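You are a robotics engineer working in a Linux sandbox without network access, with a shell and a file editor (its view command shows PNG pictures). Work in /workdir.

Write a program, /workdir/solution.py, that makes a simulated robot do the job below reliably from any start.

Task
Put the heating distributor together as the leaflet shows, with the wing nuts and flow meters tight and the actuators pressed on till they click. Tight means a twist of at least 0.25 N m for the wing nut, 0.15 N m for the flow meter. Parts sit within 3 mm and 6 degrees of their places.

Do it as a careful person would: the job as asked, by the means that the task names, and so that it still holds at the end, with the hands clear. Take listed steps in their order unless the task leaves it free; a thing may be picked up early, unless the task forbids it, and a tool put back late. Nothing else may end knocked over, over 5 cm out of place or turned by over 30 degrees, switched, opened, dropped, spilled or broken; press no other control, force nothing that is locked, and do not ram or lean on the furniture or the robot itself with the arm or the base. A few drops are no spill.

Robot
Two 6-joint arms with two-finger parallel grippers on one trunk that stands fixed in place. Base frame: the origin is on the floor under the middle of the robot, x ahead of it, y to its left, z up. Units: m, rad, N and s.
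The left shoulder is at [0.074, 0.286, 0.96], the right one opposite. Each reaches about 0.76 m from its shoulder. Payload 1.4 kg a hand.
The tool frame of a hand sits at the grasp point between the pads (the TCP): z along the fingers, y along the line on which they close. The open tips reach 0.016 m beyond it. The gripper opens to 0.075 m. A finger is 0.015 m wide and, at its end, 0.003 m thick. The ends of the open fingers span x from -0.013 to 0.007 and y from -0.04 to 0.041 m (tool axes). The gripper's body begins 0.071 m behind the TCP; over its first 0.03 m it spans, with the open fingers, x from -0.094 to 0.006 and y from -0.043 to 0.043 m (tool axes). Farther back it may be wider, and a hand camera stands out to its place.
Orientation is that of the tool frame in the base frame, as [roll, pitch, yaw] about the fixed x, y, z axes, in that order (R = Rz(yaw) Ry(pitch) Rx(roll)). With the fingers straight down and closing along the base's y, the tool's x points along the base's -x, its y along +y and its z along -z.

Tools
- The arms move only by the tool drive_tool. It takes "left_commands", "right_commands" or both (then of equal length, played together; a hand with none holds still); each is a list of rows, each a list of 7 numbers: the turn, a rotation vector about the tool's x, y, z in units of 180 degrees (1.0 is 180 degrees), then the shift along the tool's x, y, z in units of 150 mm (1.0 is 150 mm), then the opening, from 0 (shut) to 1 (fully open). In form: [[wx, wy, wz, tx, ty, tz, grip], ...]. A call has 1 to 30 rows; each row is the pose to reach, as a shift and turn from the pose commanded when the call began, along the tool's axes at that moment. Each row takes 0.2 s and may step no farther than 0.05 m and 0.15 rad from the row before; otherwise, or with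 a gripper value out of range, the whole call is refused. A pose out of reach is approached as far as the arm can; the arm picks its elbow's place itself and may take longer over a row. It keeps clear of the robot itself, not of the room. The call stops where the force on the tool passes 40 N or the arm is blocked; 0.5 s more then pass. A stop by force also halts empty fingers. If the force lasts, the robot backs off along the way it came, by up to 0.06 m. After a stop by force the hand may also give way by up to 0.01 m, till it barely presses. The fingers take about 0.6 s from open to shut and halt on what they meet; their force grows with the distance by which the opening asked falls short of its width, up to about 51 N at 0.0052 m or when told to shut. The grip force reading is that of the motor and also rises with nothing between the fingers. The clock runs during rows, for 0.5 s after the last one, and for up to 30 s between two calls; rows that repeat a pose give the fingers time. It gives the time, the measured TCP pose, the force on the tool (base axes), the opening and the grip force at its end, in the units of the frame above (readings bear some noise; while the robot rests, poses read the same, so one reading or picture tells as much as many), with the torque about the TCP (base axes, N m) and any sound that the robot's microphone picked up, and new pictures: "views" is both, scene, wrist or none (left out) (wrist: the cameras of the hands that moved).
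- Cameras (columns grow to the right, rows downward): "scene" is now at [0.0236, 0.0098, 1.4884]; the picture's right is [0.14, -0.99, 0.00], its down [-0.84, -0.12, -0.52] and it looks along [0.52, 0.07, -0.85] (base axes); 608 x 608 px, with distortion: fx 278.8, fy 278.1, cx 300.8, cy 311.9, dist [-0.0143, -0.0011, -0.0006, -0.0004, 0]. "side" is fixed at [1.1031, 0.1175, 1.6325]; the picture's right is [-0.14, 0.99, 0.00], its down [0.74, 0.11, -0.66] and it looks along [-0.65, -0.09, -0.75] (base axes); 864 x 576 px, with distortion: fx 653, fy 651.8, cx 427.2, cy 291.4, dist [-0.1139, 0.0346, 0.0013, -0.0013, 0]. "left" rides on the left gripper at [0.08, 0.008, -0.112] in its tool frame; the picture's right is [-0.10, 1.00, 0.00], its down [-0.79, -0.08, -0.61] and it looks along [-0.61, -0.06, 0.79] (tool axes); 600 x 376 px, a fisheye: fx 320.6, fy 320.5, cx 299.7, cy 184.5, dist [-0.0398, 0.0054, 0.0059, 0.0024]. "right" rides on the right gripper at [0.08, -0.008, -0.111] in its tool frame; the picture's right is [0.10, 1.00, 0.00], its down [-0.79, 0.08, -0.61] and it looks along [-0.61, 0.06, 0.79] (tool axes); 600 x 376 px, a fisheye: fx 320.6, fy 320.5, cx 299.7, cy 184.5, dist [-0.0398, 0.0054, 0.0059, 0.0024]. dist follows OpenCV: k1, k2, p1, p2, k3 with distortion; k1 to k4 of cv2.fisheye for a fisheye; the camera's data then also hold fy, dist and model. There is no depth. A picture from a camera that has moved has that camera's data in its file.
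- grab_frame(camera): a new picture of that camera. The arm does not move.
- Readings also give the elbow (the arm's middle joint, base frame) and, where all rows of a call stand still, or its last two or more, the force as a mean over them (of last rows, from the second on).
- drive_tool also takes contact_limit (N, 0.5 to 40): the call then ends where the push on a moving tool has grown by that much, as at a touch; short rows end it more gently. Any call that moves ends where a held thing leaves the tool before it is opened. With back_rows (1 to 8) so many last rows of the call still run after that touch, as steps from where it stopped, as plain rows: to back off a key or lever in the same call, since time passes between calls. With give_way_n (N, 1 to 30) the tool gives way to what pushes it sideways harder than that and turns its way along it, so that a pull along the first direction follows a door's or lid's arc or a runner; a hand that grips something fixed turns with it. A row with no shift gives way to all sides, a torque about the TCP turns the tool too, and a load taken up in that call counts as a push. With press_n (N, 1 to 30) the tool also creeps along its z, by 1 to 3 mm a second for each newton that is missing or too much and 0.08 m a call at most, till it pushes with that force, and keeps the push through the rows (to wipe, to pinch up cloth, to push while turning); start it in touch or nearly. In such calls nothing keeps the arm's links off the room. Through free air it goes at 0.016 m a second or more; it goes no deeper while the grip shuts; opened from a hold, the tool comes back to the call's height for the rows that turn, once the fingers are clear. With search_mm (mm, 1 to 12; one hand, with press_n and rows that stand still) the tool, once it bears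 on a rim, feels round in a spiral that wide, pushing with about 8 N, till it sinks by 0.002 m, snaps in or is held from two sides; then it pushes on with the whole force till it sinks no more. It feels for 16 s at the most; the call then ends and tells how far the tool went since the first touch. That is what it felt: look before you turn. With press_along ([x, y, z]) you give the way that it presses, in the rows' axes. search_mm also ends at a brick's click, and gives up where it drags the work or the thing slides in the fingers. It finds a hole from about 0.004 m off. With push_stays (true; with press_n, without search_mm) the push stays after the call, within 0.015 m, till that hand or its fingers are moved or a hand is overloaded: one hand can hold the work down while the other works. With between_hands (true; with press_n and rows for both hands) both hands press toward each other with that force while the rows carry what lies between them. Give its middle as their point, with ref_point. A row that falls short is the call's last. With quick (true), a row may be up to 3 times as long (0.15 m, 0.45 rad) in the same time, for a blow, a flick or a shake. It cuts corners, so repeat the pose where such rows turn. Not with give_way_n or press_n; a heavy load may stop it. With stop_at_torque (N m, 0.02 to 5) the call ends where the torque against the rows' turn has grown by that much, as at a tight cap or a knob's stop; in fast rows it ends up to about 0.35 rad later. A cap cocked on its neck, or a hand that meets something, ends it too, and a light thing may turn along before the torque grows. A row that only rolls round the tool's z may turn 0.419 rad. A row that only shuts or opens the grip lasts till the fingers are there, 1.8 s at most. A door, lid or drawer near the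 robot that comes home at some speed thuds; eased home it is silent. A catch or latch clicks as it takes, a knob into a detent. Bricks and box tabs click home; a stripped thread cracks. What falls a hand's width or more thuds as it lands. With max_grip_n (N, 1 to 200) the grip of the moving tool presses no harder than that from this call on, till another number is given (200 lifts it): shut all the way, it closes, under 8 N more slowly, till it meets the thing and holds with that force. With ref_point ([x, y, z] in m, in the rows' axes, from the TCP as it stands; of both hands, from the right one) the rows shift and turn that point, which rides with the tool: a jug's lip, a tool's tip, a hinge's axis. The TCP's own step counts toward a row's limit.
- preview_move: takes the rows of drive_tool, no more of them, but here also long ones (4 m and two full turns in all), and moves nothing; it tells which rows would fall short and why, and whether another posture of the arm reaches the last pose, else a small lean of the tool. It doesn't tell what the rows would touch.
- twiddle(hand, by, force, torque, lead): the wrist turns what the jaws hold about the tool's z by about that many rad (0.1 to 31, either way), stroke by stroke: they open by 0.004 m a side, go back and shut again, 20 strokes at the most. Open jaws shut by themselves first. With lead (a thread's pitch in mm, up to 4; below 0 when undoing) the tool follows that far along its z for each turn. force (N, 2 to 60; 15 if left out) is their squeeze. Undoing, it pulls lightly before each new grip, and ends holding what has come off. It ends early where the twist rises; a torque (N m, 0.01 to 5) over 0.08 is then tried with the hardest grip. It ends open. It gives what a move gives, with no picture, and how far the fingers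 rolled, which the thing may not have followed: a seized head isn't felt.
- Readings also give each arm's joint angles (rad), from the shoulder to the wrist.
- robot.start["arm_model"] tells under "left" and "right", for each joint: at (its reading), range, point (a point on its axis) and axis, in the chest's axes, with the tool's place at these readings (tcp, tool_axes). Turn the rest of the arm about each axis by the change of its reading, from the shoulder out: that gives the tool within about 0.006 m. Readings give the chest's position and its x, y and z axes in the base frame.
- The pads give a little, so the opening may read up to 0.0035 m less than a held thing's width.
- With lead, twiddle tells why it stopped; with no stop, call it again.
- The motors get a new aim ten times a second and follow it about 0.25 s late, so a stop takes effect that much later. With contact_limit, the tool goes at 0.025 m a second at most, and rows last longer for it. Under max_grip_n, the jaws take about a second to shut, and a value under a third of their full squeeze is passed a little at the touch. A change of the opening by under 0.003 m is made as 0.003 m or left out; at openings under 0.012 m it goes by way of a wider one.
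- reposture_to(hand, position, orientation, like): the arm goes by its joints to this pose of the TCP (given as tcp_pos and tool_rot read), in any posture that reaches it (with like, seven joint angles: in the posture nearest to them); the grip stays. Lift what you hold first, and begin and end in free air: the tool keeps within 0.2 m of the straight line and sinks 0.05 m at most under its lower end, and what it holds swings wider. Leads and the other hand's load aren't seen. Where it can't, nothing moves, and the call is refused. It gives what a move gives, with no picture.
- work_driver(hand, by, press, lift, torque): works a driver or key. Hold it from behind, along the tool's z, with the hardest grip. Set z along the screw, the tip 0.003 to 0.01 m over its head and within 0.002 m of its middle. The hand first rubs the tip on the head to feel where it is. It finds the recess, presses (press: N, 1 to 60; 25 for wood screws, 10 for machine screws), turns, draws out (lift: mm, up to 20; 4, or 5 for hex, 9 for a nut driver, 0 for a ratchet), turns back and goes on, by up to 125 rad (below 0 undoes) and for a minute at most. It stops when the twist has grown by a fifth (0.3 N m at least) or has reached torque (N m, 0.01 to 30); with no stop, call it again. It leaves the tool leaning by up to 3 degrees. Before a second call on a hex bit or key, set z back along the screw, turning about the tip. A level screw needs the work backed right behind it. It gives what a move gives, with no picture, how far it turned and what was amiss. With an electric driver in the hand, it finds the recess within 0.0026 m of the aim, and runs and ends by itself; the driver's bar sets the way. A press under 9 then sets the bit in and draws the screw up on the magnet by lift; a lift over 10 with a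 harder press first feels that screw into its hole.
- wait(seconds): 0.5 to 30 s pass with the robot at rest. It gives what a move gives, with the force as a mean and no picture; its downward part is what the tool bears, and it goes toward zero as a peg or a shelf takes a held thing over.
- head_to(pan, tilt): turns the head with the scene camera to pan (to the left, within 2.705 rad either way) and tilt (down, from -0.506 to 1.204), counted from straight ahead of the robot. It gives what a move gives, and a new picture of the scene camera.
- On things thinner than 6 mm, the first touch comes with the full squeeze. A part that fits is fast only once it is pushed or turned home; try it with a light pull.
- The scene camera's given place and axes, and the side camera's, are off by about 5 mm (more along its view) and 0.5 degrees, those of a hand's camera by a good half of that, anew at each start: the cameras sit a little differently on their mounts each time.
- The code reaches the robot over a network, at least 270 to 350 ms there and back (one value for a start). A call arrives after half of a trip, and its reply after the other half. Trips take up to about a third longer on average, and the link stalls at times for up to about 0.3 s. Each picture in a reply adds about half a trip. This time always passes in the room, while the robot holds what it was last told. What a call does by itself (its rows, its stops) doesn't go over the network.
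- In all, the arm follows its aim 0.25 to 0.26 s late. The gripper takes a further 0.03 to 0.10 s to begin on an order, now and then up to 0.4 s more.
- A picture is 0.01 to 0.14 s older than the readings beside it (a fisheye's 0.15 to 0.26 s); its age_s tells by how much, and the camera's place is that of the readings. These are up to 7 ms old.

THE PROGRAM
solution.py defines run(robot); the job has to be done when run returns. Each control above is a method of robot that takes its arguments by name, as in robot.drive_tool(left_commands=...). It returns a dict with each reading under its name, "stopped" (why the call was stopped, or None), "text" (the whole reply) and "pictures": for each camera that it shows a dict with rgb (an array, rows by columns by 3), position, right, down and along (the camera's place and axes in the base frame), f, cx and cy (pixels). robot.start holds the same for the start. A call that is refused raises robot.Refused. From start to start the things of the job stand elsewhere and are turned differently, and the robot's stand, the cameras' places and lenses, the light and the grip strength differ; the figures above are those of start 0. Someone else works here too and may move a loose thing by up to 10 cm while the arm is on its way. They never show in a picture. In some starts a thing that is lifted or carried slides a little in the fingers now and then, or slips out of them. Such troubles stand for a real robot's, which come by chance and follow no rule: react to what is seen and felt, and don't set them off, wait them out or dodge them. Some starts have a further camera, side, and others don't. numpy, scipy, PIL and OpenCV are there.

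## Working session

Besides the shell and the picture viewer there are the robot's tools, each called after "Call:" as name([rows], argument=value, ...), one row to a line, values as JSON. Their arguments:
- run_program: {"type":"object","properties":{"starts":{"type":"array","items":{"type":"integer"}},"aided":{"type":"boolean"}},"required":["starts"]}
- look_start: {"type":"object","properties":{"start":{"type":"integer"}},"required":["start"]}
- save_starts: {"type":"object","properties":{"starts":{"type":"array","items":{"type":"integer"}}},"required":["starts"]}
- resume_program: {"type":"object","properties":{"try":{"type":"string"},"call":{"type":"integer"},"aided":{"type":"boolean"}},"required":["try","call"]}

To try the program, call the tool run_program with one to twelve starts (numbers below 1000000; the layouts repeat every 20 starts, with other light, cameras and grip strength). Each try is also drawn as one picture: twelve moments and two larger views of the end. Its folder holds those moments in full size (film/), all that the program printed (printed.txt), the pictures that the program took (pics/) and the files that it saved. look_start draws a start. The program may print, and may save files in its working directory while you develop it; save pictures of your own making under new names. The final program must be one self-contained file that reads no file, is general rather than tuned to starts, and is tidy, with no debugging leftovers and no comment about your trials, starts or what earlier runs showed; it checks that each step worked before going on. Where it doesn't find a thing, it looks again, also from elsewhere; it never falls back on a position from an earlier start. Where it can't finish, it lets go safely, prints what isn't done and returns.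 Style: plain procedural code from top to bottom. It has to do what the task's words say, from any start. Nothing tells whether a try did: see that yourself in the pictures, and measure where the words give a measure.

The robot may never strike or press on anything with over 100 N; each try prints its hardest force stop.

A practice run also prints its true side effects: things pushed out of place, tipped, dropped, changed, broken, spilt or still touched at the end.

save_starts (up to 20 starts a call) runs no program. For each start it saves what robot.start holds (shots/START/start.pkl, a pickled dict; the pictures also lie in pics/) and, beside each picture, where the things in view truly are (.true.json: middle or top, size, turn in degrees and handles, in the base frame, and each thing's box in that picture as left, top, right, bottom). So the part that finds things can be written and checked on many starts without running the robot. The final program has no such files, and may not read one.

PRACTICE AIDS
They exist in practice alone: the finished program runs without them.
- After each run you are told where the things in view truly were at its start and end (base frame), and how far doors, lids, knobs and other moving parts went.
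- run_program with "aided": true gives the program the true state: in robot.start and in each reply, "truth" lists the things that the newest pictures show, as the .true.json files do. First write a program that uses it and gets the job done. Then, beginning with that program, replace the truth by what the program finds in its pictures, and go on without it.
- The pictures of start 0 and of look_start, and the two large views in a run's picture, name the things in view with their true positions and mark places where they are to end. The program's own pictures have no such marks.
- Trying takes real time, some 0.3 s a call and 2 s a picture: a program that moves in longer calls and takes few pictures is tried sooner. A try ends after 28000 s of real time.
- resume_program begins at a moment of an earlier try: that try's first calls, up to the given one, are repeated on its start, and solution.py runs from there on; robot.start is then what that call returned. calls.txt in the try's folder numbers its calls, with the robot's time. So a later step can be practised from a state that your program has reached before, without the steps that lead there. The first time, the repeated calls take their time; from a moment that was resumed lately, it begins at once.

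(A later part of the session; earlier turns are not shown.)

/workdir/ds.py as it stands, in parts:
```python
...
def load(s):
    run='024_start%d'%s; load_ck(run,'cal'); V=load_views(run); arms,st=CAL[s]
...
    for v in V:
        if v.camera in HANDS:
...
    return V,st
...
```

```bash
cd /workdir; cat src/p7_skills.py
```

```text
# ---------------------------------------------------------------- picking and placing

def fitting(base, seats, entry, rest, turns, play, pushes, grip):
    """How a kind is fitted: on what, where, how far above its seat it enters and first comes to rest, into how many
    equal turns its symmetry is split, how far off it still goes in, with what pushes, and how hard it is held."""
    return SimpleNamespace(**locals())


FITTINGS = {'red bar': fitting('stand', [(0, 0.055, 0.067)], 0.02, 0, 1, 0.0025, (2, 5, 8), 200),
            'blue bar': fitting('stand', [(0, -0.055, 0.067)], 0.02, 0, 1, 0.0025, (2, 5, 8), 200),
            'strap': fitting('stand', [(x, 0, 0.0735) for x in (-0.105, 0.105)], 0.0205, 0, 2, 0.0013, (0.5, 2.5), 200),
            'nut': fitting('stand', [(x, 0, 0.0895) for x in (-0.105, 0.105)], 0.0165, 0.008, 24, 0.0011, (1, 3), 30),
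            'meter': fitting('red bar', [(x, 0, 0.018) for x in (0, -0.05, 0.05)], 0.01, 0.005, 24, 0.0011, (1, 3), 40),
            'actuator': fitting('blue bar', [(x, 0, 0.017) for x in (0, -0.05, 0.05)], 0.011, 0.001, 24, 0.0011, (1.5, 4), 40)}


def base_of(kind):
    return things_of(FITTINGS[kind].base)[0]


def put_in_place(kinds):
    for kind in kinds:
        for thing in things_of(kind):
            if thing.place is not None:
                thing.pose = base_of(kind).pose @ thing.place


def locate_stand(view, kind):
    """Refit the stand together with the bars that lie in it, and then the bar that carries a kind."""
    stand = things_of('stand')[0]
    members = [(stand, np.eye(4))] + [(bar, bar.place) for bar in things_of(*BARS) if bar.place is not None]
    sightings = [(view, thing.shape, relative, scene_around(view, thing, S.arm[view.camera].load)) for thing, relative in members]
    found = fit(sightings, levelled(stand.pose), (0.006, 0.006, 0.004, 0.015, 0.015, 0.03))
    say('stand', round(found.share, 2), found.hits, err(stand.pose, found.pose), mm(np.sqrt(np.diag(found.spread))))
    if found.share < 0.4:
        guess = match_at(view, gains(view, *[thing for thing, _ in members]), 'stand', middle(stand), 0.1)[1]
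        moved = fit(sightings, guess, (0.01, 0.01, 0.004, 0.015, 0.015, 0.06), (16, 12, 8, 5, 3, 2, 2))
        found = moved if moved.share > 0.55 and moved.hits > 1.5 * found.hits + 40 else found
    stand.pose = found.pose
    put_in_place(FITTINGS)
    if base_of(kind) is not stand:
        bar = base_of(kind)
        bar.pose = fit_thing(view, bar, (0.001, 0.0007, 0.0005, 0.002, 0.002, 0.003), (4, 3, 2, 2)).pose
        say('bar', err(stand.pose @ bar.place, bar.pose))
        put_in_place([kind])


def locate_load(view):
    """Refit what the hand holds: close to how it was taken, unless the picture shows that it has slid."""
    arm = S.arm[view.camera]
    thing = arm.load
    sighting = (view, thing.shape, arm.taken, scene_around(view, thing))
    doubt = np.array([0.001, 0.0005, 0.001, 0.008, 0.008 if thing.kind in SMALL else 0.03, 0.008])
    found = fit([sighting], view.tool, doubt, (8, 5, 3, 2, 2))
    slid = fit([sighting], view.tool, doubt * [4, 1.5, 4, 2, 10, 2], (20, 16, 12, 8, 5, 3, 2, 2))
    say('load', round(found.share, 2), found.hits, err(np.eye(4), inverse(view.tool) @ found.pose), 'slid', round(slid.share, 2), slid.hits, err(np.eye(4), inverse(view.tool) @ slid.pose))
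    if slid.share > max(0.45, found.share + 0.15) and slid.hits > found.hits:
        thing.pose = slid.pose @ arm.taken
        arm.taken = inverse(view.tool) @ thing.pose
    else:
        thing.pose = found.pose @ arm.taken
    if thing.kind == 'strap' and unit(view.pose[:3, 3] - thing.pose[:3, 3]) @ thing.pose[:3, 2] > 0.6:
        step, clear = find_rim(view, thing.pose @ pose(0.015 * Z), 0.0047, (0.001, 0.006))
        say('rim', mm(step), round(float(clear), 2))
        thing.pose = thing.pose @ pose(step * (clear > 0.38))
    arm.hold = inverse(view.tool) @ thing.pose


def approach(hand, thing, relative, width, stages):
    """Bring the hand to a pose in a loose thing's frame, looking before each stage: (distance left, tolerance)."""
    known = thing.pose = settled(thing.kind, thing.pose)
    travel(hand, solve_many(hand, backed(known @ relative, 0.04)), width=width)
    for distance, within in stages:
        view, thing.pose = look(hand), known
        there = track(view, thing)
        snap(view, 'locate')
        if not there:
            thing.seen = 1.0
            S.blanks.append(middle(thing))
            raise failure(hand, 'the %s is not where it was' % thing.kind)
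        if np.any(apart(known @ relative, thing.pose @ relative) > np.array([0.012, 0.2])):
            thing.seen = 1.0
            raise Setback('the %s has moved' % thing.kind)
        goal = thing.pose @ relative
        settle(hand, backed(goal, distance), 0.01 * Z, goal[:3, 2], within, (0.002 + distance / 5, 0.04))


def pick(plan, thing):
    hand, grasp, arm = plan.hand, plan.grasp, S.arm[plan.hand]
    stages = [(0.018, 0.002), (0, 0.001)] + [(0, 0.0006)] * (thing.kind == 'nut' and grasp.width > 0.03)
    approach(hand, thing, plan.turn @ grasp.tool, plan.width, stages)
    say('at grasp', err(np.eye(4), inverse(thing.pose @ plan.turn @ grasp.tool) @ tool_pose(hand)))
    arm.hold = inverse(tool_pose(hand)) @ thing.pose @ plan.turn
    set_jaws(hand, 0, FITTINGS[thing.kind].grip)
    say('closed', opening(hand), S.reply[hand + '_grasp_force'], force(hand))
    if opening(hand) < 0.003 or not grasp.rough and abs(opening(hand) - grasp.width) > 0.004:
        set_jaws(hand, plan.width)
        thing.seen = 1.0
        S.blanks.append(middle(thing))
        raise failure(hand, 'the fingers missed the ' + thing.kind)
    arm.hold = arm.taken = pose((0, -(arm.hold @ grasp.tool)[1, 3], 0)) @ arm.hold
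    arm.load, arm.weight = thing, BAR_WEIGHT * (thing.kind in BARS)
    shift(hand, lifted(tool_pose(hand), 0.035), 0.006)
    if grasp.fits:
        view = look(hand)
        locate_load(view)
        snap(view, 'held')
        arm.taken = arm.hold


def nod(hand, rise, push=0.0):
    """Raise or lower the hand by the shoulder alone, so that the other joints stay as they are."""
    q, shoulder = joints(hand), np.eye(6)[1]
    turn = rise / jacobian(hand, q, forward(hand, q)[:3, 3])[2, 1]
    follow(hand, [q + shoulder * turn * k / 4 for k in range(1, 5)], free=False, push=push * shoulder)


def lower(hand, depth, pushes):
    """Nod down by `depth`, leaning on what is in the way with one push after another. Returns whether it got there."""
    goal = tool_pose(hand)[2, 3] - depth
    for push in pushes:
        nod(hand, goal - tool_pose(hand)[2, 3], push)
        say('  lower', push, mm(tool_pose(hand)[2, 3] - goal), S.reply[hand + '_ft_force'])
        if tool_pose(hand)[2, 3] < goal + 0.002:
            return True
    return False


def withdraw(hand):
    """Take the hand a little way back, or else up."""
    for goal in (backed(tool_pose(hand), 0.035), lifted(tool_pose(hand), 0.035)):
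        path = straight(hand, tool_pose(hand), goal, 0.008)
        if path and follow(hand, path):
            return


def release(hand):
    arm = S.arm[hand]
    thing, arm.weight = arm.load, 0
    thing.pose = tool_pose(hand) @ arm.hold
    set_jaws(hand, 0, FITTINGS[thing.kind].grip)
    set_jaws(hand, opening(hand) + 0.011)
    arm.load = None
    withdraw(hand)


def lay(hand, where, rest):
    """Leave the load on the table at a pose, from which it settles to another."""
    arm = S.arm[hand]
    thing, tool = arm.load, where @ inverse(arm.hold)
    travel(hand, solve_many(hand, lifted(tool, 0.03)))
    shift(hand, lifted(tool, 0.003), 0.005, free=False)
    lower(hand, tool_pose(hand)[2, 3] - tool[2, 3] + 0.005, (2, 5) if thing.kind in BARS else (1,))
    release(hand)
    thing.pose, thing.seen = rest, 1.0
    say('laid', near(thing))


def put_aside(hand):
    """Leave the load on a free place of the table, or else on whatever is below it."""
    arm = S.arm[hand]
    thing, grasp = arm.load, new_grasp(inverse(arm.hold), opening(hand), 0)
    stops = stopovers(thing, tool_pose(hand)[:3, 3], None)
    costs = way_costs(thing, np.array([stop[0] for stop in stops]), slice(0, 0), hand, grasp) + [stop[1] for stop in stops]
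    for k in np.argsort(costs)[:min(300, np.isfinite(costs).sum())]:
        if lies_free(thing, stops[k][0]) and room_for(hand, grasp, thing, stops[k][0], grasp.width + 0.011) >= 0:
            return lay(hand, stops[k][0], stops[k][2])
    for _ in range(10):
        if not lower(hand, 0.02, (2,)):
            break
    release(hand)
    thing.pose, thing.seen = fallen(thing.kind, thing.pose), 1.0


def drag(thing):
    """Press the shut fingertips on a thing that cannot be taken and pull it nearer or into the open.

    Returns whether there was a way to do so.
    """
    where = settled(thing.kind, thing.pose)
    points = apply(where, load_points(thing.kind))
    top, raised = points[points[:, 2] > points[:, 2].max() - 0.001].mean(0), points[points[:, 2] > points[:, 2].min() + 0.005]
    pulls, options = [], []
    for way in np.array([spin(2, angle)[:, 0] for angle in np.arange(24) * np.pi / 12]):
        rolling = np.linalg.norm(np.cross(way, where[:3, 2])) if thing.kind in SMALL[1:] else 0
        pull = way * (0.06 - 0.045 * rolling ** 2)
        rooms = [gap(raised + pull * k / 4, 0, [thing], 0.04, 0) for k in range(5)]
        if min(rooms) > min(0.004, rooms[0] - 0.001) and on_map(S.table, top + pull) > 0.04:
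            nearer = [max(0.55, min(radius(hand, point) for hand in HANDS)) for point in (top, top + pull)]
            pulls.append((100 * (nearer[1] - nearer[0]) + 100 * (rooms[0] - rooms[-1]) + 2 * rolling, pull))
    for (cost, pull), hand, tilt, roll in itertools.product(pulls, HANDS, np.radians(np.arange(0, 73, 6)), (np.pi / 2, -np.pi / 2, 0)):
        rotation = pointing(bearing(hand, top), tilt, roll)
        tool = pose(top - rotation @ (-0.001, -0.003 * np.sign(rotation[2, 1]), 0.015), rotation) if roll else tip_pose(top, rotation)
        cost += (roll == 0) + tilt + 2 * reach_cost(hand, np.array([tool, pose(pull) @ tool]), 0.03).max()
        options += [(cost, hand, tool, pull)] * bool(np.isfinite(cost))
    for _, hand, tool, pull in sorted(options, key=lambda option: option[0]):
        if all(arm_gap(hand, solve_many(hand, pose(pull * k / 3) @ tool), 0, [thing]) > 0.001 for k in range(4)):
            say('drag', thing.kind, hand, deg(np.arccos(-tool[2, 2])), mm(pull))
            relative = inverse(where) @ lifted(tool, 0.007)
            approach(hand, thing, relative, 0, [(0, 0.0015)] * 2)
            tool, thing.seen = lifted(thing.pose @ relative, -0.007), 1.0
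            path = straight(hand, tool, pose(pull) @ tool, 0.005)
            if path is None:
                raise failure(hand, 'the %s is out of reach' % thing.kind)
            follow(hand, [solve_many(hand, tool)] * 4, free=False, push=3)
            follow(hand, path, free=False, push=3, pushing=True)
            nod(hand, 0.03)
            thing.pose = pose(pull) @ thing.pose
            say('dragged', near(thing))
            return True
    return False


# ---------------------------------------------------------------- bringing a part into its seat

def height_over(hand, where):
    """How far the load is above a pose on its base."""
    arm = S.arm[hand]
    return (tool_pose(hand) @ arm.hold)[2, 3] - (base_of(arm.load.kind).pose @ where)[2, 3]


def hover(hand, entry, looks):
    """Hold the load just over a pose on its base, on the arc that the shoulder takes.

    Gives where that arc arrives on the pose's level, in the base's frame.
    """
    arm, kind = S.arm[hand], S.arm[hand].load.kind
    tip = Z * 0.012 * (kind == 'strap')
    for _ in range(looks):
        view = look(hand)
        locate_stand(view, kind)
        locate_load(view)
        snap(view, 'hover')
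        point, target = apply(arm.hold, tip), apply(base_of(kind).pose @ entry, tip)
        way = unit(jacobian(hand, joints(hand), target)[:3, 1])
        goal = pose(0.005 * way / way[2]) @ base_of(kind).pose @ entry @ inverse(arm.hold)
        before = apply(tool_pose(hand), point)
        say('hover', err(tool_pose(hand) @ arm.hold, goal @ arm.hold), near(arm.load))
        settle(hand, goal, point, way, FITTINGS[kind].play / 2, (0.003, 0.035))
        if np.linalg.norm(apply(tool_pose(hand), point) - before) < 0.003:
            break
    now = apply(tool_pose(hand), point)
    return apply(inverse(base_of(kind).pose), now + way * (target[2] - now[2]) / way[2])


def enter(hand, seat):
    """Bring the load over its seat and feel it in, trying the likeliest spot that is left each time."""
    arm, kind = S.arm[hand], S.arm[hand].load.kind
    fits = FITTINGS[kind]
    entry = lifted(seat, fits.entry)
    travel(hand, solve_many(hand, lifted(base_of(kind).pose @ entry, 0.018) @ inverse(arm.hold)))
    if kind == 'meter':
        hover(hand, pose(0.008 * Y) @ entry, 2)
        lower(hand, height_over(hand, entry) + 0.008, fits.pushes)
        say('rim at', mm(height_over(hand, entry)), near(arm.load))
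        entry = lifted(entry, np.clip(height_over(hand, entry), -0.006, 0.006))
        nod(hand, 0.006)
    spots = np.stack(np.meshgrid(*[np.arange(-0.006, 0.0061, 0.0003)] * 2, [0]), -1)[:, :, 0]
    across = spots @ (inverse(base_of(kind).pose) @ tool_pose(hand))[:3, 1]
    distance = np.linalg.norm(spots, axis=-1)
    chance = np.exp(-0.5 * ((distance / 0.0017) ** 2 + (across / 0.0011) ** 2)) + 0.05 * np.exp(-0.5 * (distance / 0.003) ** 2)
    for attempt in range(6 if kind in BARS else 24):
        aim = spots.reshape(-1, 3)[ndimage.gaussian_filter(chance, fits.play / 0.0005, mode='constant').argmax()]
        landing = hover(hand, pose(aim) @ entry, 2 if attempt else 4) - entry[:3, 3]
        inside = lower(hand, height_over(hand, entry) + min(0.008, fits.entry - fits.rest - 0.0005), fits.pushes)
        say('PECK', kind, attempt, mm(aim[:2]), mm(landing[:2]), inside, mm(height_over(hand, entry)), where_truly(hand, seat))
        if inside:
            return
        chance *= 1 - 0.85 * np.exp(-(np.linalg.norm((spots - landing)[..., :2], axis=-1) / fits.play) ** 4)
        nod(hand, 0.005 - height_over(hand, entry))
    raise failure(hand, 'the %s does not go into its seat' % kind)


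def set_down(hand, seat):
    """Take the load, which has entered its seat, all the way down and let go."""
    fits = FITTINGS[S.arm[hand].load.kind]
    rest = lifted(seat, fits.rest)
    if fits.entry - fits.rest > 0.012:
        shift(hand, lifted(tool_pose(hand), -height_over(hand, rest) - 0.002), 0.004, free=False)
    if not fits.rest or height_over(hand, rest) > 0.003:
        lower(hand, height_over(hand, rest) + 0.002, fits.pushes[:2])
    release(hand)


def check_place(hand, thing):
    """Make sure by pictures that a thing sits where it was put; if not, it counts as loose again."""
    for roll in (None, 0, 1.5, -1.5):
        view = look(hand) if roll is None else look_at(middle(thing), roll, 0.24)
        if view:
            place, thing.place = thing.place, None
            locate_stand(view, thing.kind)
            thing.place, thing.pose = place, base_of(thing.kind).pose @ place
            found = confirm(view, gains(view, thing), thing, thing.pose)
            off = to_vector(inverse(thing.pose) @ found.pose)
            snap(view, 'placed')
            say('PLACED', thing.kind, '%.2f %.2f %d' % (found.share, found.score, found.hits), mm(off[:3]), deg(off[3:]), near(thing))
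            limit = [0.004] * 3 + [0.15, 0.15, 4] if thing.kind in SMALL else [0.0022, 0.003, 0.003, 0.04, 0.06, 0.08]
            if found.share > 0.4 and found.hits > 20 and (np.abs(off) < limit).all():
                thing.place = place @ pose(off[:3] * [1, 0.5, 0] * (thing.kind in BARS))
                return
    thing.place, thing.pose, thing.seen = None, found.pose, 1.0 if found.rating < 1 else 0.2
    raise Setback('the %s does not sit right' % thing.kind)
```

```bash
cd /workdir; cat src/p8_screw.py src/p9_job.py
```

```text
# ---------------------------------------------------------------- screwing and pressing

# For each kind: height of the fingertips over its seat, opening for the way back, least opening when it is held,
# the angle that it takes to screw it home, and the twist that shows it to be tight with some to spare.
THREADS = {'nut': (0.0045, 0.056, 0.012, 40, 0.4), 'meter': (0.021, 0.037, 0.021, 19, 0.24)}


def wrapped(angle):
    return (angle + np.pi) % (2 * np.pi) - np.pi


def grip_at(point, azimuth, tilt):
    """Tool pose with the fingertips on both sides of a point on an upright part's axis."""
    beyond = 0.007 * np.sin(tilt) - 0.006 * np.cos(tilt) ** 2
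    return tip_pose(point + beyond * spin(2, azimuth)[:, 0], pointing(azimuth, tilt))


def plan_stroke(thing, point, width):
    """The hand, tilt, first azimuth and angle of the widest free sweep round an upright part."""
    options, step = [], np.radians(5)
    for hand, tilt in itertools.product(HANDS, np.radians([0, 8, 16, 24, 32, 40, 46, 52, 58, 64])):
        azimuths = bearing(hand, point) + step * np.arange(-24, 25)
        tools = np.array([grip_at(point, azimuth, tilt) for azimuth in azimuths])
        run = 0
        for azimuth, q, cost in zip(azimuths, solve_many(hand, tools), reach_cost(hand, tools, 0.1)):
            run = run + 1 if cost < 5 and arm_gap(hand, q, width, [thing]) > 0.001 else 0
            angle = min((run - 1) * step, np.pi)
            if thing.kind == 'nut' and angle < 2.44:
                angle = min(angle, np.pi / 2)
            options.append((0.5 * tilt + 0.2 * abs(azimuth - angle / 2 - azimuths[24]) - angle, hand, tilt, azimuth, angle))
    if min(options)[4] < 0.5:
        raise Setback('there is no room to turn the ' + thing.kind)
    return min(options)[1:]


def swing(hand, point, tilt, first, last, width, push=0.0):
    """Set the jaws, then carry the hand round an upright part."""
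    azimuths = np.linspace(first, last, int(abs(last - first) / 0.11) + 2)[1:]
    follow(hand, [solve_many(hand, grip_at(point, azimuth, tilt)) for azimuth in azimuths], width, width > 0, push)


def screw(thing):
    """Turn a part that sits on its thread, stroke by stroke, until it is tight.

    The jaws bring a wing nut into line as they shut, so the wings need not be seen.
    """
    height, width, least, home, tight = THREADS[thing.kind]
    seat = lifted(thing.place, -FITTINGS[thing.kind].rest)

    def point():
        return apply(base_of(thing.kind).pose @ seat, Z * height)

    hand, tilt, first, angle = plan_stroke(thing, point(), width)
    say('stroke plan', hand, deg(tilt), deg(first - bearing(hand, point())), deg(angle))
    travel(hand, solve_many(hand, backed(grip_at(point(), first - angle / 2, tilt), 0.04)), width=width)
    locate_stand(look(hand), thing.kind)
    shift(hand, grip_at(point(), first - angle / 2, tilt), 0.006)
    azimuth, twists, signs, misses, piece = first - angle / 2, [], 0, 0, np.pi / 2
    while signs < 2 and misses < 3 and thing.turned < 2.5 * home:
        swing(hand, point(), tilt, azimuth, first, width)
        if len(twists) < 1 or misses:
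            view = look(hand)
            locate_stand(view, thing.kind)
            snap(view, 'stroke')
        settle(hand, grip_at(point(), first, tilt), 0.01 * Z, Z, 0.002, (0.0025, 0.06))
        set_jaws(hand, 0, 25)
        azimuth, held = first, opening(hand)
        misses = misses + 1 if held < least else 0
        while azimuth > first - angle + 0.01 and signs < 2 and opening(hand) > least:
            step = (azimuth - first + angle) / np.ceil((azimuth - first + angle) / piece - 0.01)
            swing(hand, point(), tilt, azimuth, azimuth - step, 0, 1.0)
            azimuth, thing.turned = azimuth - step, thing.turned + step
            twists.append(S.reply[hand + '_wrist_torque'][2])
            rise = twists[-1] - np.clip(np.median(twists[:8]), 0, 0.25)
            astray = apart(tool_pose(hand), grip_at(point(), azimuth, tilt))[0]
            say('STROKE', thing.kind, deg(thing.turned), held, opening(hand), 'twist', twists[-1], 'astray', mm((inverse(grip_at(point(), azimuth, tilt)) @ tool_pose(hand))[:3, 3]), where_truly(hand, None, thing))
            signs = signs + 1 if rise > tight else max(0, signs - 0.25)
            if thing.turned > 0.6 * home and (rise > tight / 2 or astray > 0.005 or abs(opening(hand) - held) > 0.0015):
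                piece = 0.35
        set_jaws(hand, 0, 25)
    set_jaws(hand, width)
    withdraw(hand)
    if signs < 2:
        thing.place, thing.pose, thing.seen, thing.turned = None, fallen(thing.kind, thing.pose), 1.0, 0
        raise Setback('the %s does not come tight' % thing.kind)
    thing.place = seat


def press(thing):
    """Press an actuator home with the shut fingertips, harder and harder until it clicks."""
    def top(height):
        return apply(base_of(thing.kind).pose @ thing.place, Z * (0.0525 + height))

    options = []
    for hand, tilt, turn in itertools.product(HANDS, np.radians(np.arange(0, 61, 5)), (0, 0.4, -0.4, 0.8, -0.8)):
        tool = tip_pose(top(0), pointing(bearing(hand, top(0)) + turn, tilt))
        options.append((tilt + 0.3 * abs(turn) + reach_cost(hand, tool), hand, tool))
    for cost, hand, tool in sorted(options, key=lambda option: option[0]):
        if np.isfinite(cost) and arm_gap(hand, solve_many(hand, tool), 0, [thing]) > 0.004:
            break
    else:
        raise Setback('there is no room to press the actuator')
    travel(hand, solve_many(hand, lifted(tool, 0.025)), width=0)
    view = look(hand)
    locate_stand(view, thing.kind)
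    snap(view, 'press')
    settle(hand, tip_pose(top(0.006), tool[:3, :3]), 0.015 * Z, Z, 0.0012, (0.003, 0.05))
    q = solve_many(hand, tip_pose(top(0), tool[:3, :3]))
    for push in (4, 12, 18, 23, 28, 33, 38, 44):
        if S.snapped or not follow(hand, [q] * 4, free=False, push=push, pushing=push > 4):
            break
        say('PRESS', push, err(forward(hand, q), tool_pose(hand)), force(hand)[0], S.snapped)
    follow(hand, [q] * 3, free=False)
    shift(hand, lifted(tool_pose(hand), 0.03))
    if not S.snapped:
        raise failure(hand, 'the actuator does not click')


# ---------------------------------------------------------------- the job

def loose(*kinds):
    """The parts of some kinds that are not yet on the stand, the nearest first."""
    return sorted((thing for thing in things_of(*kinds) if thing.place is None),
                  key=lambda thing: min(radius(hand, middle(thing)) for hand in HANDS))


def open_seats(kind):
    """The poses that a part may have in a seat not yet taken; a middle seat comes before its neighbours."""
    fits = FITTINGS[kind]
    taken = [thing.place[:2, 3] for thing in things_of(kind) if thing.place is not None]
    seats = [seat for seat in fits.seats if all(np.linalg.norm(other - seat[:2]) > 0.02 for other in taken)]
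    return [pose(seat, spin(2, 2 * np.pi * k / fits.turns)) for seat in (seats[:1] if len(seats) == 3 else seats)
            for k in range(fits.turns)]


def goals_for(kind):
    return [base_of(kind).pose @ lifted(seat, FITTINGS[kind].rest) for seat in open_seats(kind)]


def make_sure_of(thing):
    if thing.seen == 1 and not inspect(thing):
        find_again(thing)


def move_aside(thing, shunned):
    """Lay a loose thing down well away from some points. Returns whether there was a way to do so."""
    make_sure_of(thing)
    plan = plan_carry(thing, [], shunned)
    if plan:
        say('aside', thing.kind, plan.hand, plan.grasp.rough, plan.goal[:3, 3])
        pick(plan, thing)
        lay(plan.hand, plan.goal, plan.rest)
        make_sure_of(thing)
    return plan is not None


def free_up(thing):
    """Make a thing that cannot be taken easier to get at: move a neighbour away, or drag it."""
    far = min(radius(hand, middle(thing)) for hand in HANDS) > 0.66
    if far and drag(thing):
        return
    others = [(gap_between(thing, other), other) for other in loose('strap', *SMALL) if other is not thing]
    for distance, other in sorted(others, key=lambda pair: pair[0]):
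        if distance < 0.07 and move_aside(other, apply(thing.pose, load_points(thing.kind))):
            return
    if far or not drag(thing):
        raise Setback('there is no way to take the ' + thing.kind)


def gap_between(thing, other):
    return spare(other.shape, apply(inverse(other.pose) @ thing.pose, load_points(thing.kind)), np.zeros(len(load_points(thing.kind))), 0.1)


def clear_the_way():
    """Move away the small parts that the bars would put out of the hands' reach."""
    stand, real = things_of('stand')[0], S.things
    for thing in loose('strap', *SMALL):
        S.things = [other for other in real if other.kind in FIXTURES or other is thing]
        coming = [add_thing(kind, stand.pose @ pose(seat)) for kind in BARS + ('strap',) for seat in FITTINGS[kind].seats]
        coming += [add_thing('meter', coming[0].pose @ pose(seat)) for seat in FITTINGS['meter'].seats]
        hemmed_in = min(gap_between(thing, other) for other in coming) < 0.1 and not plan_carry(thing, [], middle(thing)[None], 16)
        S.things = real
        if hemmed_in:
            move_aside(thing, np.vstack([apply(other.pose, load_points(other.kind)) for other in coming]))


def fetch(kind):
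    """Take up a part of a kind, so that it can be fitted. Gives the hand and the seat."""
    queue = loose(kind)
    for _ in range(10):
        for thing in queue:
            make_sure_of(thing)
            plan = plan_carry(thing, goals_for(kind))
            if plan:
                break
        else:
            free_up(queue[0])
            continue
        say('plan', kind, plan.hand, plan.steps, 'rough' * plan.grasp.rough, round(plan.grasp.width, 3), tilts(thing.pose @ plan.turn @ plan.grasp.tool), '->', tilts(plan.goal @ plan.grasp.tool), plan.goal[:3, 3], round(float(plan.cost), 1))
        seat = min(open_seats(kind), key=lambda seat: sum(apart(base_of(kind).pose @ seat, plan.goal)))
        pick(plan, thing)
        if plan.steps == 1:
            return plan.hand, seat
        lay(plan.hand, plan.goal, plan.rest)
        queue.sort(key=lambda other: other is not thing)
    raise Setback('the %s does not come to hand' % kind)


def put_on(kind):
    """Bring one more part of a kind into a seat."""
    hand, seat = fetch(kind)
    thing, rest, S.snapped = S.arm[hand].load, lifted(seat, FITTINGS[kind].rest), False
    try:
        enter(hand, seat)
        set_down(hand, seat)
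    except Setback:
        if S.arm[hand].load or np.linalg.norm((middle(thing) - centre_of(thing.shape, base_of(kind).pose @ seat))[:2]) > 0.012:
            raise
        recover()
    thing.place, thing.pose = rest, base_of(kind).pose @ rest
    if kind != 'nut':
        check_place(hand, thing)


def recover():
    """After a setback: put down what is still held, let go of anything else, and take the hands back."""
    for hand in HANDS:
        if S.arm[hand].load:
            put_aside(hand)
            continue
        if S.arm[hand].width < 0.003:
            set_jaws(hand, opening(hand) + 0.02)
        if travel_gap(hand, joints(hand)) < 0.012:
            withdraw(hand)


def persevere(step, attempts):
    """Carry out a step, starting it afresh after each setback."""
    for attempt in range(attempts):
        try:
            if attempt:
                recover()
            return step()
        except (Setback, S.robot.Refused) as trouble:
            say('SETBACK', trouble)
            last = trouble
    raise Setback(str(last))


def fit_one(kind):
    """Put a part on and make it fast, going on from where an earlier attempt got to."""
    if all(thing.done or thing.place is None for thing in things_of(kind)):
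        put_on(kind)
    thing = next(thing for thing in things_of(kind) if thing.place is not None and not thing.done)
    if kind in THREADS:
        screw(thing)
    elif kind == 'actuator':
        press(thing)
    thing.done = True
    say('DONE', kind, near(thing))


def run(robot):
    begin(robot)
    try:
        persevere(get_bearings, 2)
        persevere(clear_the_way, 6)
        for kind, fits in FITTINGS.items():
            for _ in fits.seats:
                persevere(lambda: fit_one(kind), 12)
    except Setback as trouble:
        print('Stopped:', trouble)
    try:
        persevere(lambda: [recover(), park('left'), park('right')], 3)
    except Setback as trouble:
        print('The hands are not parked:', trouble)
    for kind, fits in FITTINGS.items():
        missing = len(fits.seats) - sum(thing.done for thing in things_of(kind))
        if missing:
            print('Not done: %d of %d %s parts' % (missing, len(fits.seats), kind))
```

```bash
cd /workdir; cat off.py; echo ----; cat d2.py; echo ----; cat ds.py; echo ----; cat d3.py; echo ---; cat sub.py; cat rl.sh; grep -n "def levelled" -A3 src_c7/*.py; ls runs
```

```text
"""offline helpers: import * gives the program's namespace plus stored views"""
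import glob,pickle
exec(''.join(open(f).read() for f in sorted(glob.glob('src/p*.py')))+open('src/dev.py').read())
S.balance={}
def load_ck(run,name): unpack(open(glob.glob(f'runs/{run}*/ck_{name}.pkl')[0],'rb').read())
def load_views(run):
    out=[]
    for e in pickle.load(open(glob.glob(f'runs/{run}*/views.pkl')[0],'rb')):
        v=SimpleNamespace(**e['view']); v.rgb=v.rgb if v.rgb.ndim==3 else cv2.imdecode(v.rgb,1); v.linear=cv2.GaussianBlur((v.rgb.astype(np.float32)/255)**2.2,(0,0),0.6); w=round(1000*e['width'])
        v.screens=[(finger_shape(w),v.tool),(palm_shape(w),v.tool)] if v.camera in HANDS else []
        v.match=None; v.call,v.tag,v.things,v.truth,v.width=e['call'],e['tag'],e['things'],e['truth'],e['width']; out.append(v)
    return out
def grid(ims,cols,f='v/a.png'):
    H=max(i.shape[0] for i in ims); W=max(i.shape[1] for i in ims)
    ims=[cv2.copyMakeBorder(i,0,H-i.shape[0],0,W-i.shape[1],0) for i in ims]
    while len(ims)%cols: ims.append(ims[0]*0)
    cv2.imwrite(f,np.vstack([np.hstack(ims[i:i+cols]) for i in range(0,len(ims),cols)]))
def label(im,t): return cv2.putText(np.ascontiguousarray(im),str(t),(3,14),0,.5,(0,255,255))
----
from d1 import *
OUT={}; ims=[]
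for s in STARTS:
    V=load_fitted(s); true=S.things; S.things=[]; v=V[2]; survey(v)
    d=things_of('stand')[0].pose@inverse([t for t in true if t.kind=='stand'][0].pose); v.pose=inverse(d)@v.pose; S.things=[]; survey(v)
    print(s,*[t.kind[:3]+' '+rate(t.kind,getattr(t,'score',0),t.pose,true).replace('0.00:','') for t in S.things],sep='|')
    OUT[s]=S.table,[(t.kind,t.pose) for t in S.things]
    im=draw(v,[(t.shape,t.pose) for t in S.things],1.4); 
    for u in pixels(v,GROUND[(S.table>0)&(S.table<.003)])*1.4: cv2.circle(im,tuple(u.astype(int)),0,(0,255,255))
    ims.append(label(im[230:590,90:740],s))
pickle.dump(OUT,open('d2.pkl','wb')); grid(ims[3:9],2)
----
# dataset of run 024 with corrected camera poses; python3 ds.py refits the things
from off import *
exec(open('e1.py').read())
CAL=pickle.load(open('c7.pkl','rb')); STARTS=list(CAL)
def load(s):
    run='024_start%d'%s; load_ck(run,'cal'); V=load_views(run); arms,st=CAL[s]
    for h in HANDS: S.arm[h].offset,S.arm[h].base,S.arm[h].mount=arms[h]
    for v in V:
        if v.camera in HANDS:
            v.tool=forward(v.camera,v.joints+offsets(v.camera,v.joints)); v.pose=v.tool@S.arm[v.camera].mount@v.mount; v.screens=[(f,v.tool) for f,_ in v.screens]
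    return V,st
def load_fitted(s):
    V,st=load(s); S.things=[]
    for k,P in pickle.load(open('ds.pkl','rb'))[s]: add_thing(k,P)
    return V
if __name__=='__main__':
  OUT={}
  for s in STARTS:
    V,st=load(s); d=st@inverse(S.stand_seen); seen={}
    for v in V[:3]:
        for t in v.truth: seen[t['name'],tuple(t['centre'])]=t
    S.things=[]; world_from(seen.values()); S.things=[t for t in S.things if t.kind in SHAPES]
    for t in S.things: t.pose=d@t.pose
    H=[v for v in V if v.camera in HANDS]; line=[]
    for t in S.things:
        if t.kind=='stand': continue
        vs=sorted([v for v in H if in_frame(v,middle(t),30)],key=lambda v:np.linalg.norm(v.pose[:3,3]-middle(t)))[:6]
        if not vs: line.append(t.kind+' unseen'); continue
        G=[t.pose]
        if t.kind in SMALL[1:]:
            G=[turned_about(t.pose,middle(t),a) for a in np.arange(0,6.2,np.pi/10)]; G=[fit([(v,t.shape,np.eye(4),v.screens) for v in vs[:3]],g,[.003]*3+[.1]*3,(6,4,3)) for g in G]; G=[max(G,key=lambda f:f.hits).pose]
        if t.kind=='blue bar' and s in(112,115): G=[pose(middle(t)*[1,1,0]+Z*(TABLE+.03),t.pose[:3,:3]@spin(0,a)) for a in(1.57,-1.57)]
        F=[fit([(v,t.shape,np.eye(4),scene_around(v,t)) for v in vs],g,[.004]*3+[.1]*3,(10,7,5,3,2,2)) for g in G]
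        k=np.argmax([f.hits for f in F]); line.append('%s %d %.2f %.0f'%(t.kind[:4],k,F[k].share,1000*apart(G[k],F[k].pose)[0])); t.pose=F[k].pose
    print(s,' | '.join(line)); OUT[s]=[(t.kind,t.pose) for t in S.things]
  pickle.dump(OUT,open('ds.pkl','wb'))
----
from d1 import *
H=pickle.load(open('d2.pkl','rb')); R=[]
for s in STARTS[int(sys.argv[1])::2]:
    V=load_fitted(s); S.table=H[s][0]; S.things=[t for t in S.things if t.kind!='rest']
    for k,P in H[s][1]:
        if k in('leaflet','holder','rest'): add_thing(k,P)
    for i,v in enumerate(V):
        if v.camera=='scene' or v.tag=='cal' and i%4: continue
        for kind in SMALL+('strap',):
            own=things_of(kind); t0=time.time()
            for sc,P in candidates(v,kind,4,left_out=own):
                c=centre_of(SHAPES[kind],P); doubt=np.r_[np.abs(P[:3,:3].T)@[.003,.003,.0015]/1.2,np.abs(P[:3,:3].T)@[.02,.02,.08]]
                f=fit([(v,SHAPES[kind],np.eye(4),scene_around(v,*own))],P,doubt,(5,3,2,2))
                tc=[np.array(t['centre']) for t in v.truth if NAMES.get(t['name'])==kind]+[middle(t) for t in own]
                R.append((s,i,kind,min(np.linalg.norm((t-c)[:2]) for t in tc),np.linalg.norm(c-v.pose[:3,3]),sc,f.share,f.hits,f.pose))
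pickle.dump(R,open('d3_%s.pkl'%sys.argv[1],'wb'))
---
def sub(f,a,b,n=1):
    f='src/'+f if f[0]=='p' and not f.startswith('pl') else f
    s=open(f).read(); assert s.count(a)>=1,(f,a); assert n is None or s.count(a)==n,(f,a,s.count(a)); open(f,'w').write(s.replace(a,b))
#!/bin/sh
# rl.sh RUN [from-call]: condensed log
cut -c1-${3:-190} /workdir/runs/$1*/log.txt | sed 's/deg \[.*//; s/np.float64//g' | awk -v n=${2:-0} '{c=substr($1,2)+0; if(c>=n || substr($1,1,1)!="[") print}' | grep -v -e '] load' -e '] stand' -e '] hover' -e '] rim' -e '] LAND'
src_c7/p6_carry.py:13:def levelled(where):
src_c7/p6_carry.py-14-    return pose(np.r_[where[:2, 3], TABLE], spin(2, heading(where[:3, 0])))
src_c7/p6_carry.py-15-
src_c7/p6_carry.py-16-
002_start0
003_start5
004_start5
005_start5
006_start1
006_start25
006_start3
007_start5
008_start5
009_start5
010_start5
011_start5
012_start5
013_start5
014_start5
015_start5
016_start5
017_start5
018_start5
019_start45
020_start45
021_start45
022_start3
023_start3
024_start100
024_start102
024_start104
024_start107
024_start108
024_start110
024_start112
024_start115
024_start116
024_start119
025_start3
026_start3
027_start3
028_start3
029_start3
030_start13
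030_start6
031_start13
032_start13
033_start13
034_start13
035_start13
036_start13
037_start13
038_start13
039_start13
040_start13
041_start13
```

```bash
cd /workdir; cat e1.py; cat pl.py | head -30; ls shots/7 shots/7/pics; python3 -c "
import json,glob
for s in (7,12):
  seen={}
  for f in sorted(glob.glob(f'shots/{s}/pics/*.true.json')):
    d=json.load(open(f)); d=d['things'] if isinstance(d,dict) else d
    for t in d: seen[t['name'],tuple(t['centre'])]=t
  for t in seen.values(): print({k:v for k,v in t.items() if k not in('box','size','handles')})
" | cut -c1-200 | head -60
```

```text
def world_from(T):
    for t in T:
        k=NAMES.get(t['name']); c=np.array(t['centre']); yaw=np.radians(t['yaw']); R=spin(2,yaw); flat=pose([c[0],c[1],TABLE],R)
        if k in('stand','strap','holder','rest'): add_thing(k,flat)
        elif k and 'bar' in k: add_thing(k,pose(c+R@[0.017,0,0.0035],R))
        elif k: add_thing(k,lying(k,c,yaw-np.pi/2))
        elif t['name']=='distributor leaflet': add_thing('leaflet',flat@pose((0,-.095,0)))
        elif 'leaflet' not in t['name']: add_thing('other',flat,shape([box(np.array([-500,500])*t['size'][0],np.array([-500,500])*t['size'][1],(0,1000*(t['foot_top_z'][1]-TABLE)),WHITE,0)]))
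    if not things_of('rest'):
        a,b=things_of('red bar')[0].pose,things_of('blue bar')[0].pose
        add_thing('rest',pose(np.r_[a[:2,3]+a[:2,1]*.044,TABLE],a[:3,:3]))
    st=things_of('stand')[0].pose
    S.edge=[min(middle(t)[0] for t in things_of(*SMALL,'strap'))-0.015,things_of('rest')[0].pose[1,3],st[1,3]-0.45]
def from_truth():
    seen={}
    def note():
        for t in S.reply['truth']: seen[t['name'],tuple(t['centre'])]=t
    note()
    for h in HANDS:
        side=1 if h=='left' else -1
        follow(h,sweep(h,joints(h),np.array([1.3*side,-0.3,1.9,1.1,0,0]),0.035))
    for pan in (-0.5,0.8,0.15):
        S.reply=S.robot.head_to(pan=pan,tilt=1.0); note(); snap(look('scene'),'head')
    world_from(seen.values())
from off import *
import json
exec(open('e1.py').read())
def tr(s):
    th={}
    for f in sorted(glob.glob(f'shots/{s}/pics/*.true.json')):
        for t in json.load(open(f))['things']: th[(t['name'],tuple(t['centre']))]=t
    return list(th.values())
def world(s):
    S.things=[]; S.arm={h:SimpleNamespace(offset=np.zeros(6),load=None,width=.075) for h in HANDS}; S.random=np.random.default_rng(0); world_from(tr(s))
def turns(p,n): return [pose(p,spin(2,2*np.pi*k/n)) for k in range(n)]
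def jobs():
    yield 'red bar',[turns((0,.055,.067),1)]
    yield 'blue bar',[turns((0,-.055,.067),1)]
    yield 'strap',[turns((x,0,.072),2) for x in(-.105,.105)]
    yield 'nut',[turns((x,0,.104),24) for x in(-.105,.105)]
    yield 'meter',[turns((x,.055,.092),24) for x in(-.05,0,.05)]
    yield 'actuator',[turns((x,-.055,.086),24) for x in(-.05,0,.05)]
def why(s,th,goals):
    def cnt(P,w):
        ik=ok=0; best=-1
        for h in HANDS:
            for g in grasps(th.kind):
                for Q in P:
                    T=Q@g.tool
                    if min(slack(h,solve_many(h,T)),slack(h,solve_many(h,lifted(T,.035))))>.08:
                        ik+=1; r=room_for(h,g,th,Q,g.width+w); ok+=r>-.001; best=max(best,r)
        return ik,int(ok),round(best*1000,1)
    c=middle(th); h=min(HANDS,key=lambda h:radius(h,c)); ax=th.pose[:3,2 if th.kind in SMALL else 1 if th.kind=='strap' else 0]
    print('   why',s,th.kind,c[:2],h,'r%.2f'%radius(h,c),'rel %.0f'%(((deg(heading(ax)-bearing(h,c)))+180)%360-180),'start',cnt([th.pose],.018),'goal',cnt(goals,.005),'r%.2f'%min(radius(h,goals[0][:3,3]) for h in HANDS),len(free_spots(th)))
shots/7:
pics
start.pkl

shots/7/pics:
000_left.json
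000_left.png
000_left.true.json
000_right.json
000_right.png
000_right.true.json
000_scene.json
000_scene.png
000_scene.true.json
000_side.json
000_side.png
000_side.true.json
{'name': 'distributor stand', 'centre': [0.617, 0.106, 0.793], 'yaw': -79.0, 'tilt': 0, 'foot_top_z': [0.74, 0.846]}
{'name': 'red flow bar', 'centre': [0.49, 0.389, 0.788], 'yaw': 3.0, 'tilt': 0, 'foot_top_z': [0.75, 0.826]}
{'name': 'blue return bar', 'centre': [0.485, 0.477, 0.788], 'yaw': 3.0, 'tilt': 0, 'foot_top_z': [0.75, 0.826]}
{'name': 'clamp strap', 'centre': [0.556, 0.287, 0.747], 'yaw': 92.0, 'tilt': 0, 'foot_top_z': [0.74, 0.755]}
{'name': 'clamp strap', 'centre': [0.414, -0.037, 0.747], 'yaw': 12.0, 'tilt': 0, 'foot_top_z': [0.74, 0.755]}
{'name': 'wing nut', 'centre': [0.797, -0.209, 0.748], 'yaw': 119.0, 'tilt': 90, 'foot_top_z': [0.74, 0.757]}
{'name': 'wing nut', 'centre': [0.431, -0.312, 0.748], 'yaw': -150.0, 'tilt': 90, 'foot_top_z': [0.74, 0.757]}
{'name': 'flow meter', 'centre': [0.617, -0.105, 0.753], 'yaw': 97.0, 'tilt': 90, 'foot_top_z': [0.74, 0.766]}
{'name': 'valve actuator', 'centre': [0.674, -0.346, 0.76], 'yaw': -77.0, 'tilt': 90, 'foot_top_z': [0.74, 0.78]}
{'name': 'flow meter', 'centre': [0.512, -0.124, 0.753], 'yaw': -130.0, 'tilt': 90, 'foot_top_z': [0.737, 0.768]}
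{'name': 'valve actuator', 'centre': [0.703, -0.117, 0.76], 'yaw': 72.0, 'tilt': 90, 'foot_top_z': [0.74, 0.78]}
{'name': 'flow meter', 'centre': [0.418, 0.063, 0.753], 'yaw': 117.0, 'tilt': 90, 'foot_top_z': [0.737, 0.768]}
{'name': 'valve actuator', 'centre': [0.44, -0.228, 0.76], 'yaw': -48.0, 'tilt': 90, 'foot_top_z': [0.74, 0.78]}
{'name': 'bar rest', 'centre': [0.505, 0.434, 0.76], 'yaw': 3.0, 'tilt': 0, 'foot_top_z': [0.74, 0.78]}
{'name': 'thumb screw', 'centre': [0.45, -0.487, 0.762], 'yaw': -90.0, 'tilt': 0, 'foot_top_z': [0.747, 0.778]}
{'name': 'thumb screw', 'centre': [0.45, -0.445, 0.762], 'yaw': -90.0, 'tilt': 0, 'foot_top_z': [0.747, 0.778]}
{'name': 'distributor stand', 'centre': [0.494, 0.139, 0.793], 'yaw': 1.0, 'tilt': 0, 'foot_top_z': [0.74, 0.846]}
{'name': 'red flow bar', 'centre': [0.466, 0.466, 0.788], 'yaw': 0.0, 'tilt': 0, 'foot_top_z': [0.75, 0.826]}
{'name': 'blue return bar', 'centre': [0.528, 0.618, 0.76], 'yaw': -130.0, 'tilt': 93, 'foot_top_z': [0.728, 0.792]}
{'name': 'clamp strap', 'centre': [0.505, 0.273, 0.747], 'yaw': -95.0, 'tilt': 0, 'foot_top_z': [0.74, 0.755]}
{'name': 'clamp strap', 'centre': [0.504, 0.387, 0.747], 'yaw': -103.0, 'tilt': 0, 'foot_top_z': [0.74, 0.755]}
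{'name': 'wing nut', 'centre': [0.308, 0.261, 0.748], 'yaw': -114.0, 'tilt': 90, 'foot_top_z': [0.74, 0.757]}
{'name': 'wing nut', 'centre': [0.326, -0.094, 0.748], 'yaw': 8.0, 'tilt': 90, 'foot_top_z': [0.74, 0.757]}
{'name': 'flow meter', 'centre': [0.342, -0.187, 0.753], 'yaw': 140.0, 'tilt': 90, 'foot_top_z': [0.74, 0.766]}
{'name': 'valve actuator', 'centre': [0.547, -0.066, 0.76], 'yaw': -106.0, 'tilt': 90, 'foot_top_z': [0.74, 0.78]}
{'name': 'flow meter', 'centre': [0.529, -0.236, 0.753], 'yaw': -13.0, 'tilt': 90, 'foot_top_z': [0.74, 0.766]}
{'name': 'valve actuator', 'centre': [0.302, 0.147, 0.76], 'yaw': -28.0, 'tilt': 90, 'foot_top_z': [0.74, 0.78]}
{'name': 'flow meter', 'centre': [0.515, -0.133, 0.753], 'yaw': 105.0, 'tilt': 90, 'foot_top_z': [0.74, 0.766]}
{'name': 'valve actuator', 'centre': [0.634, -0.1, 0.76], 'yaw': -75.0, 'tilt': 90, 'foot_top_z': [0.74, 0.78]}
{'name': 'thumb screw', 'centre': [0.35, -0.471, 0.762], 'yaw': -90.0, 'tilt': 0, 'foot_top_z': [0.747, 0.778]}
{'name': 'thumb screw', 'centre': [0.35, -0.429, 0.762], 'yaw': -90.0, 'tilt': 0, 'foot_top_z': [0.747, 0.778]}
{'name': 'thumb screw', 'centre': [0.35, -0.387, 0.762], 'yaw': -90.0, 'tilt': 0, 'foot_top_z': [0.747, 0.778]}
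```

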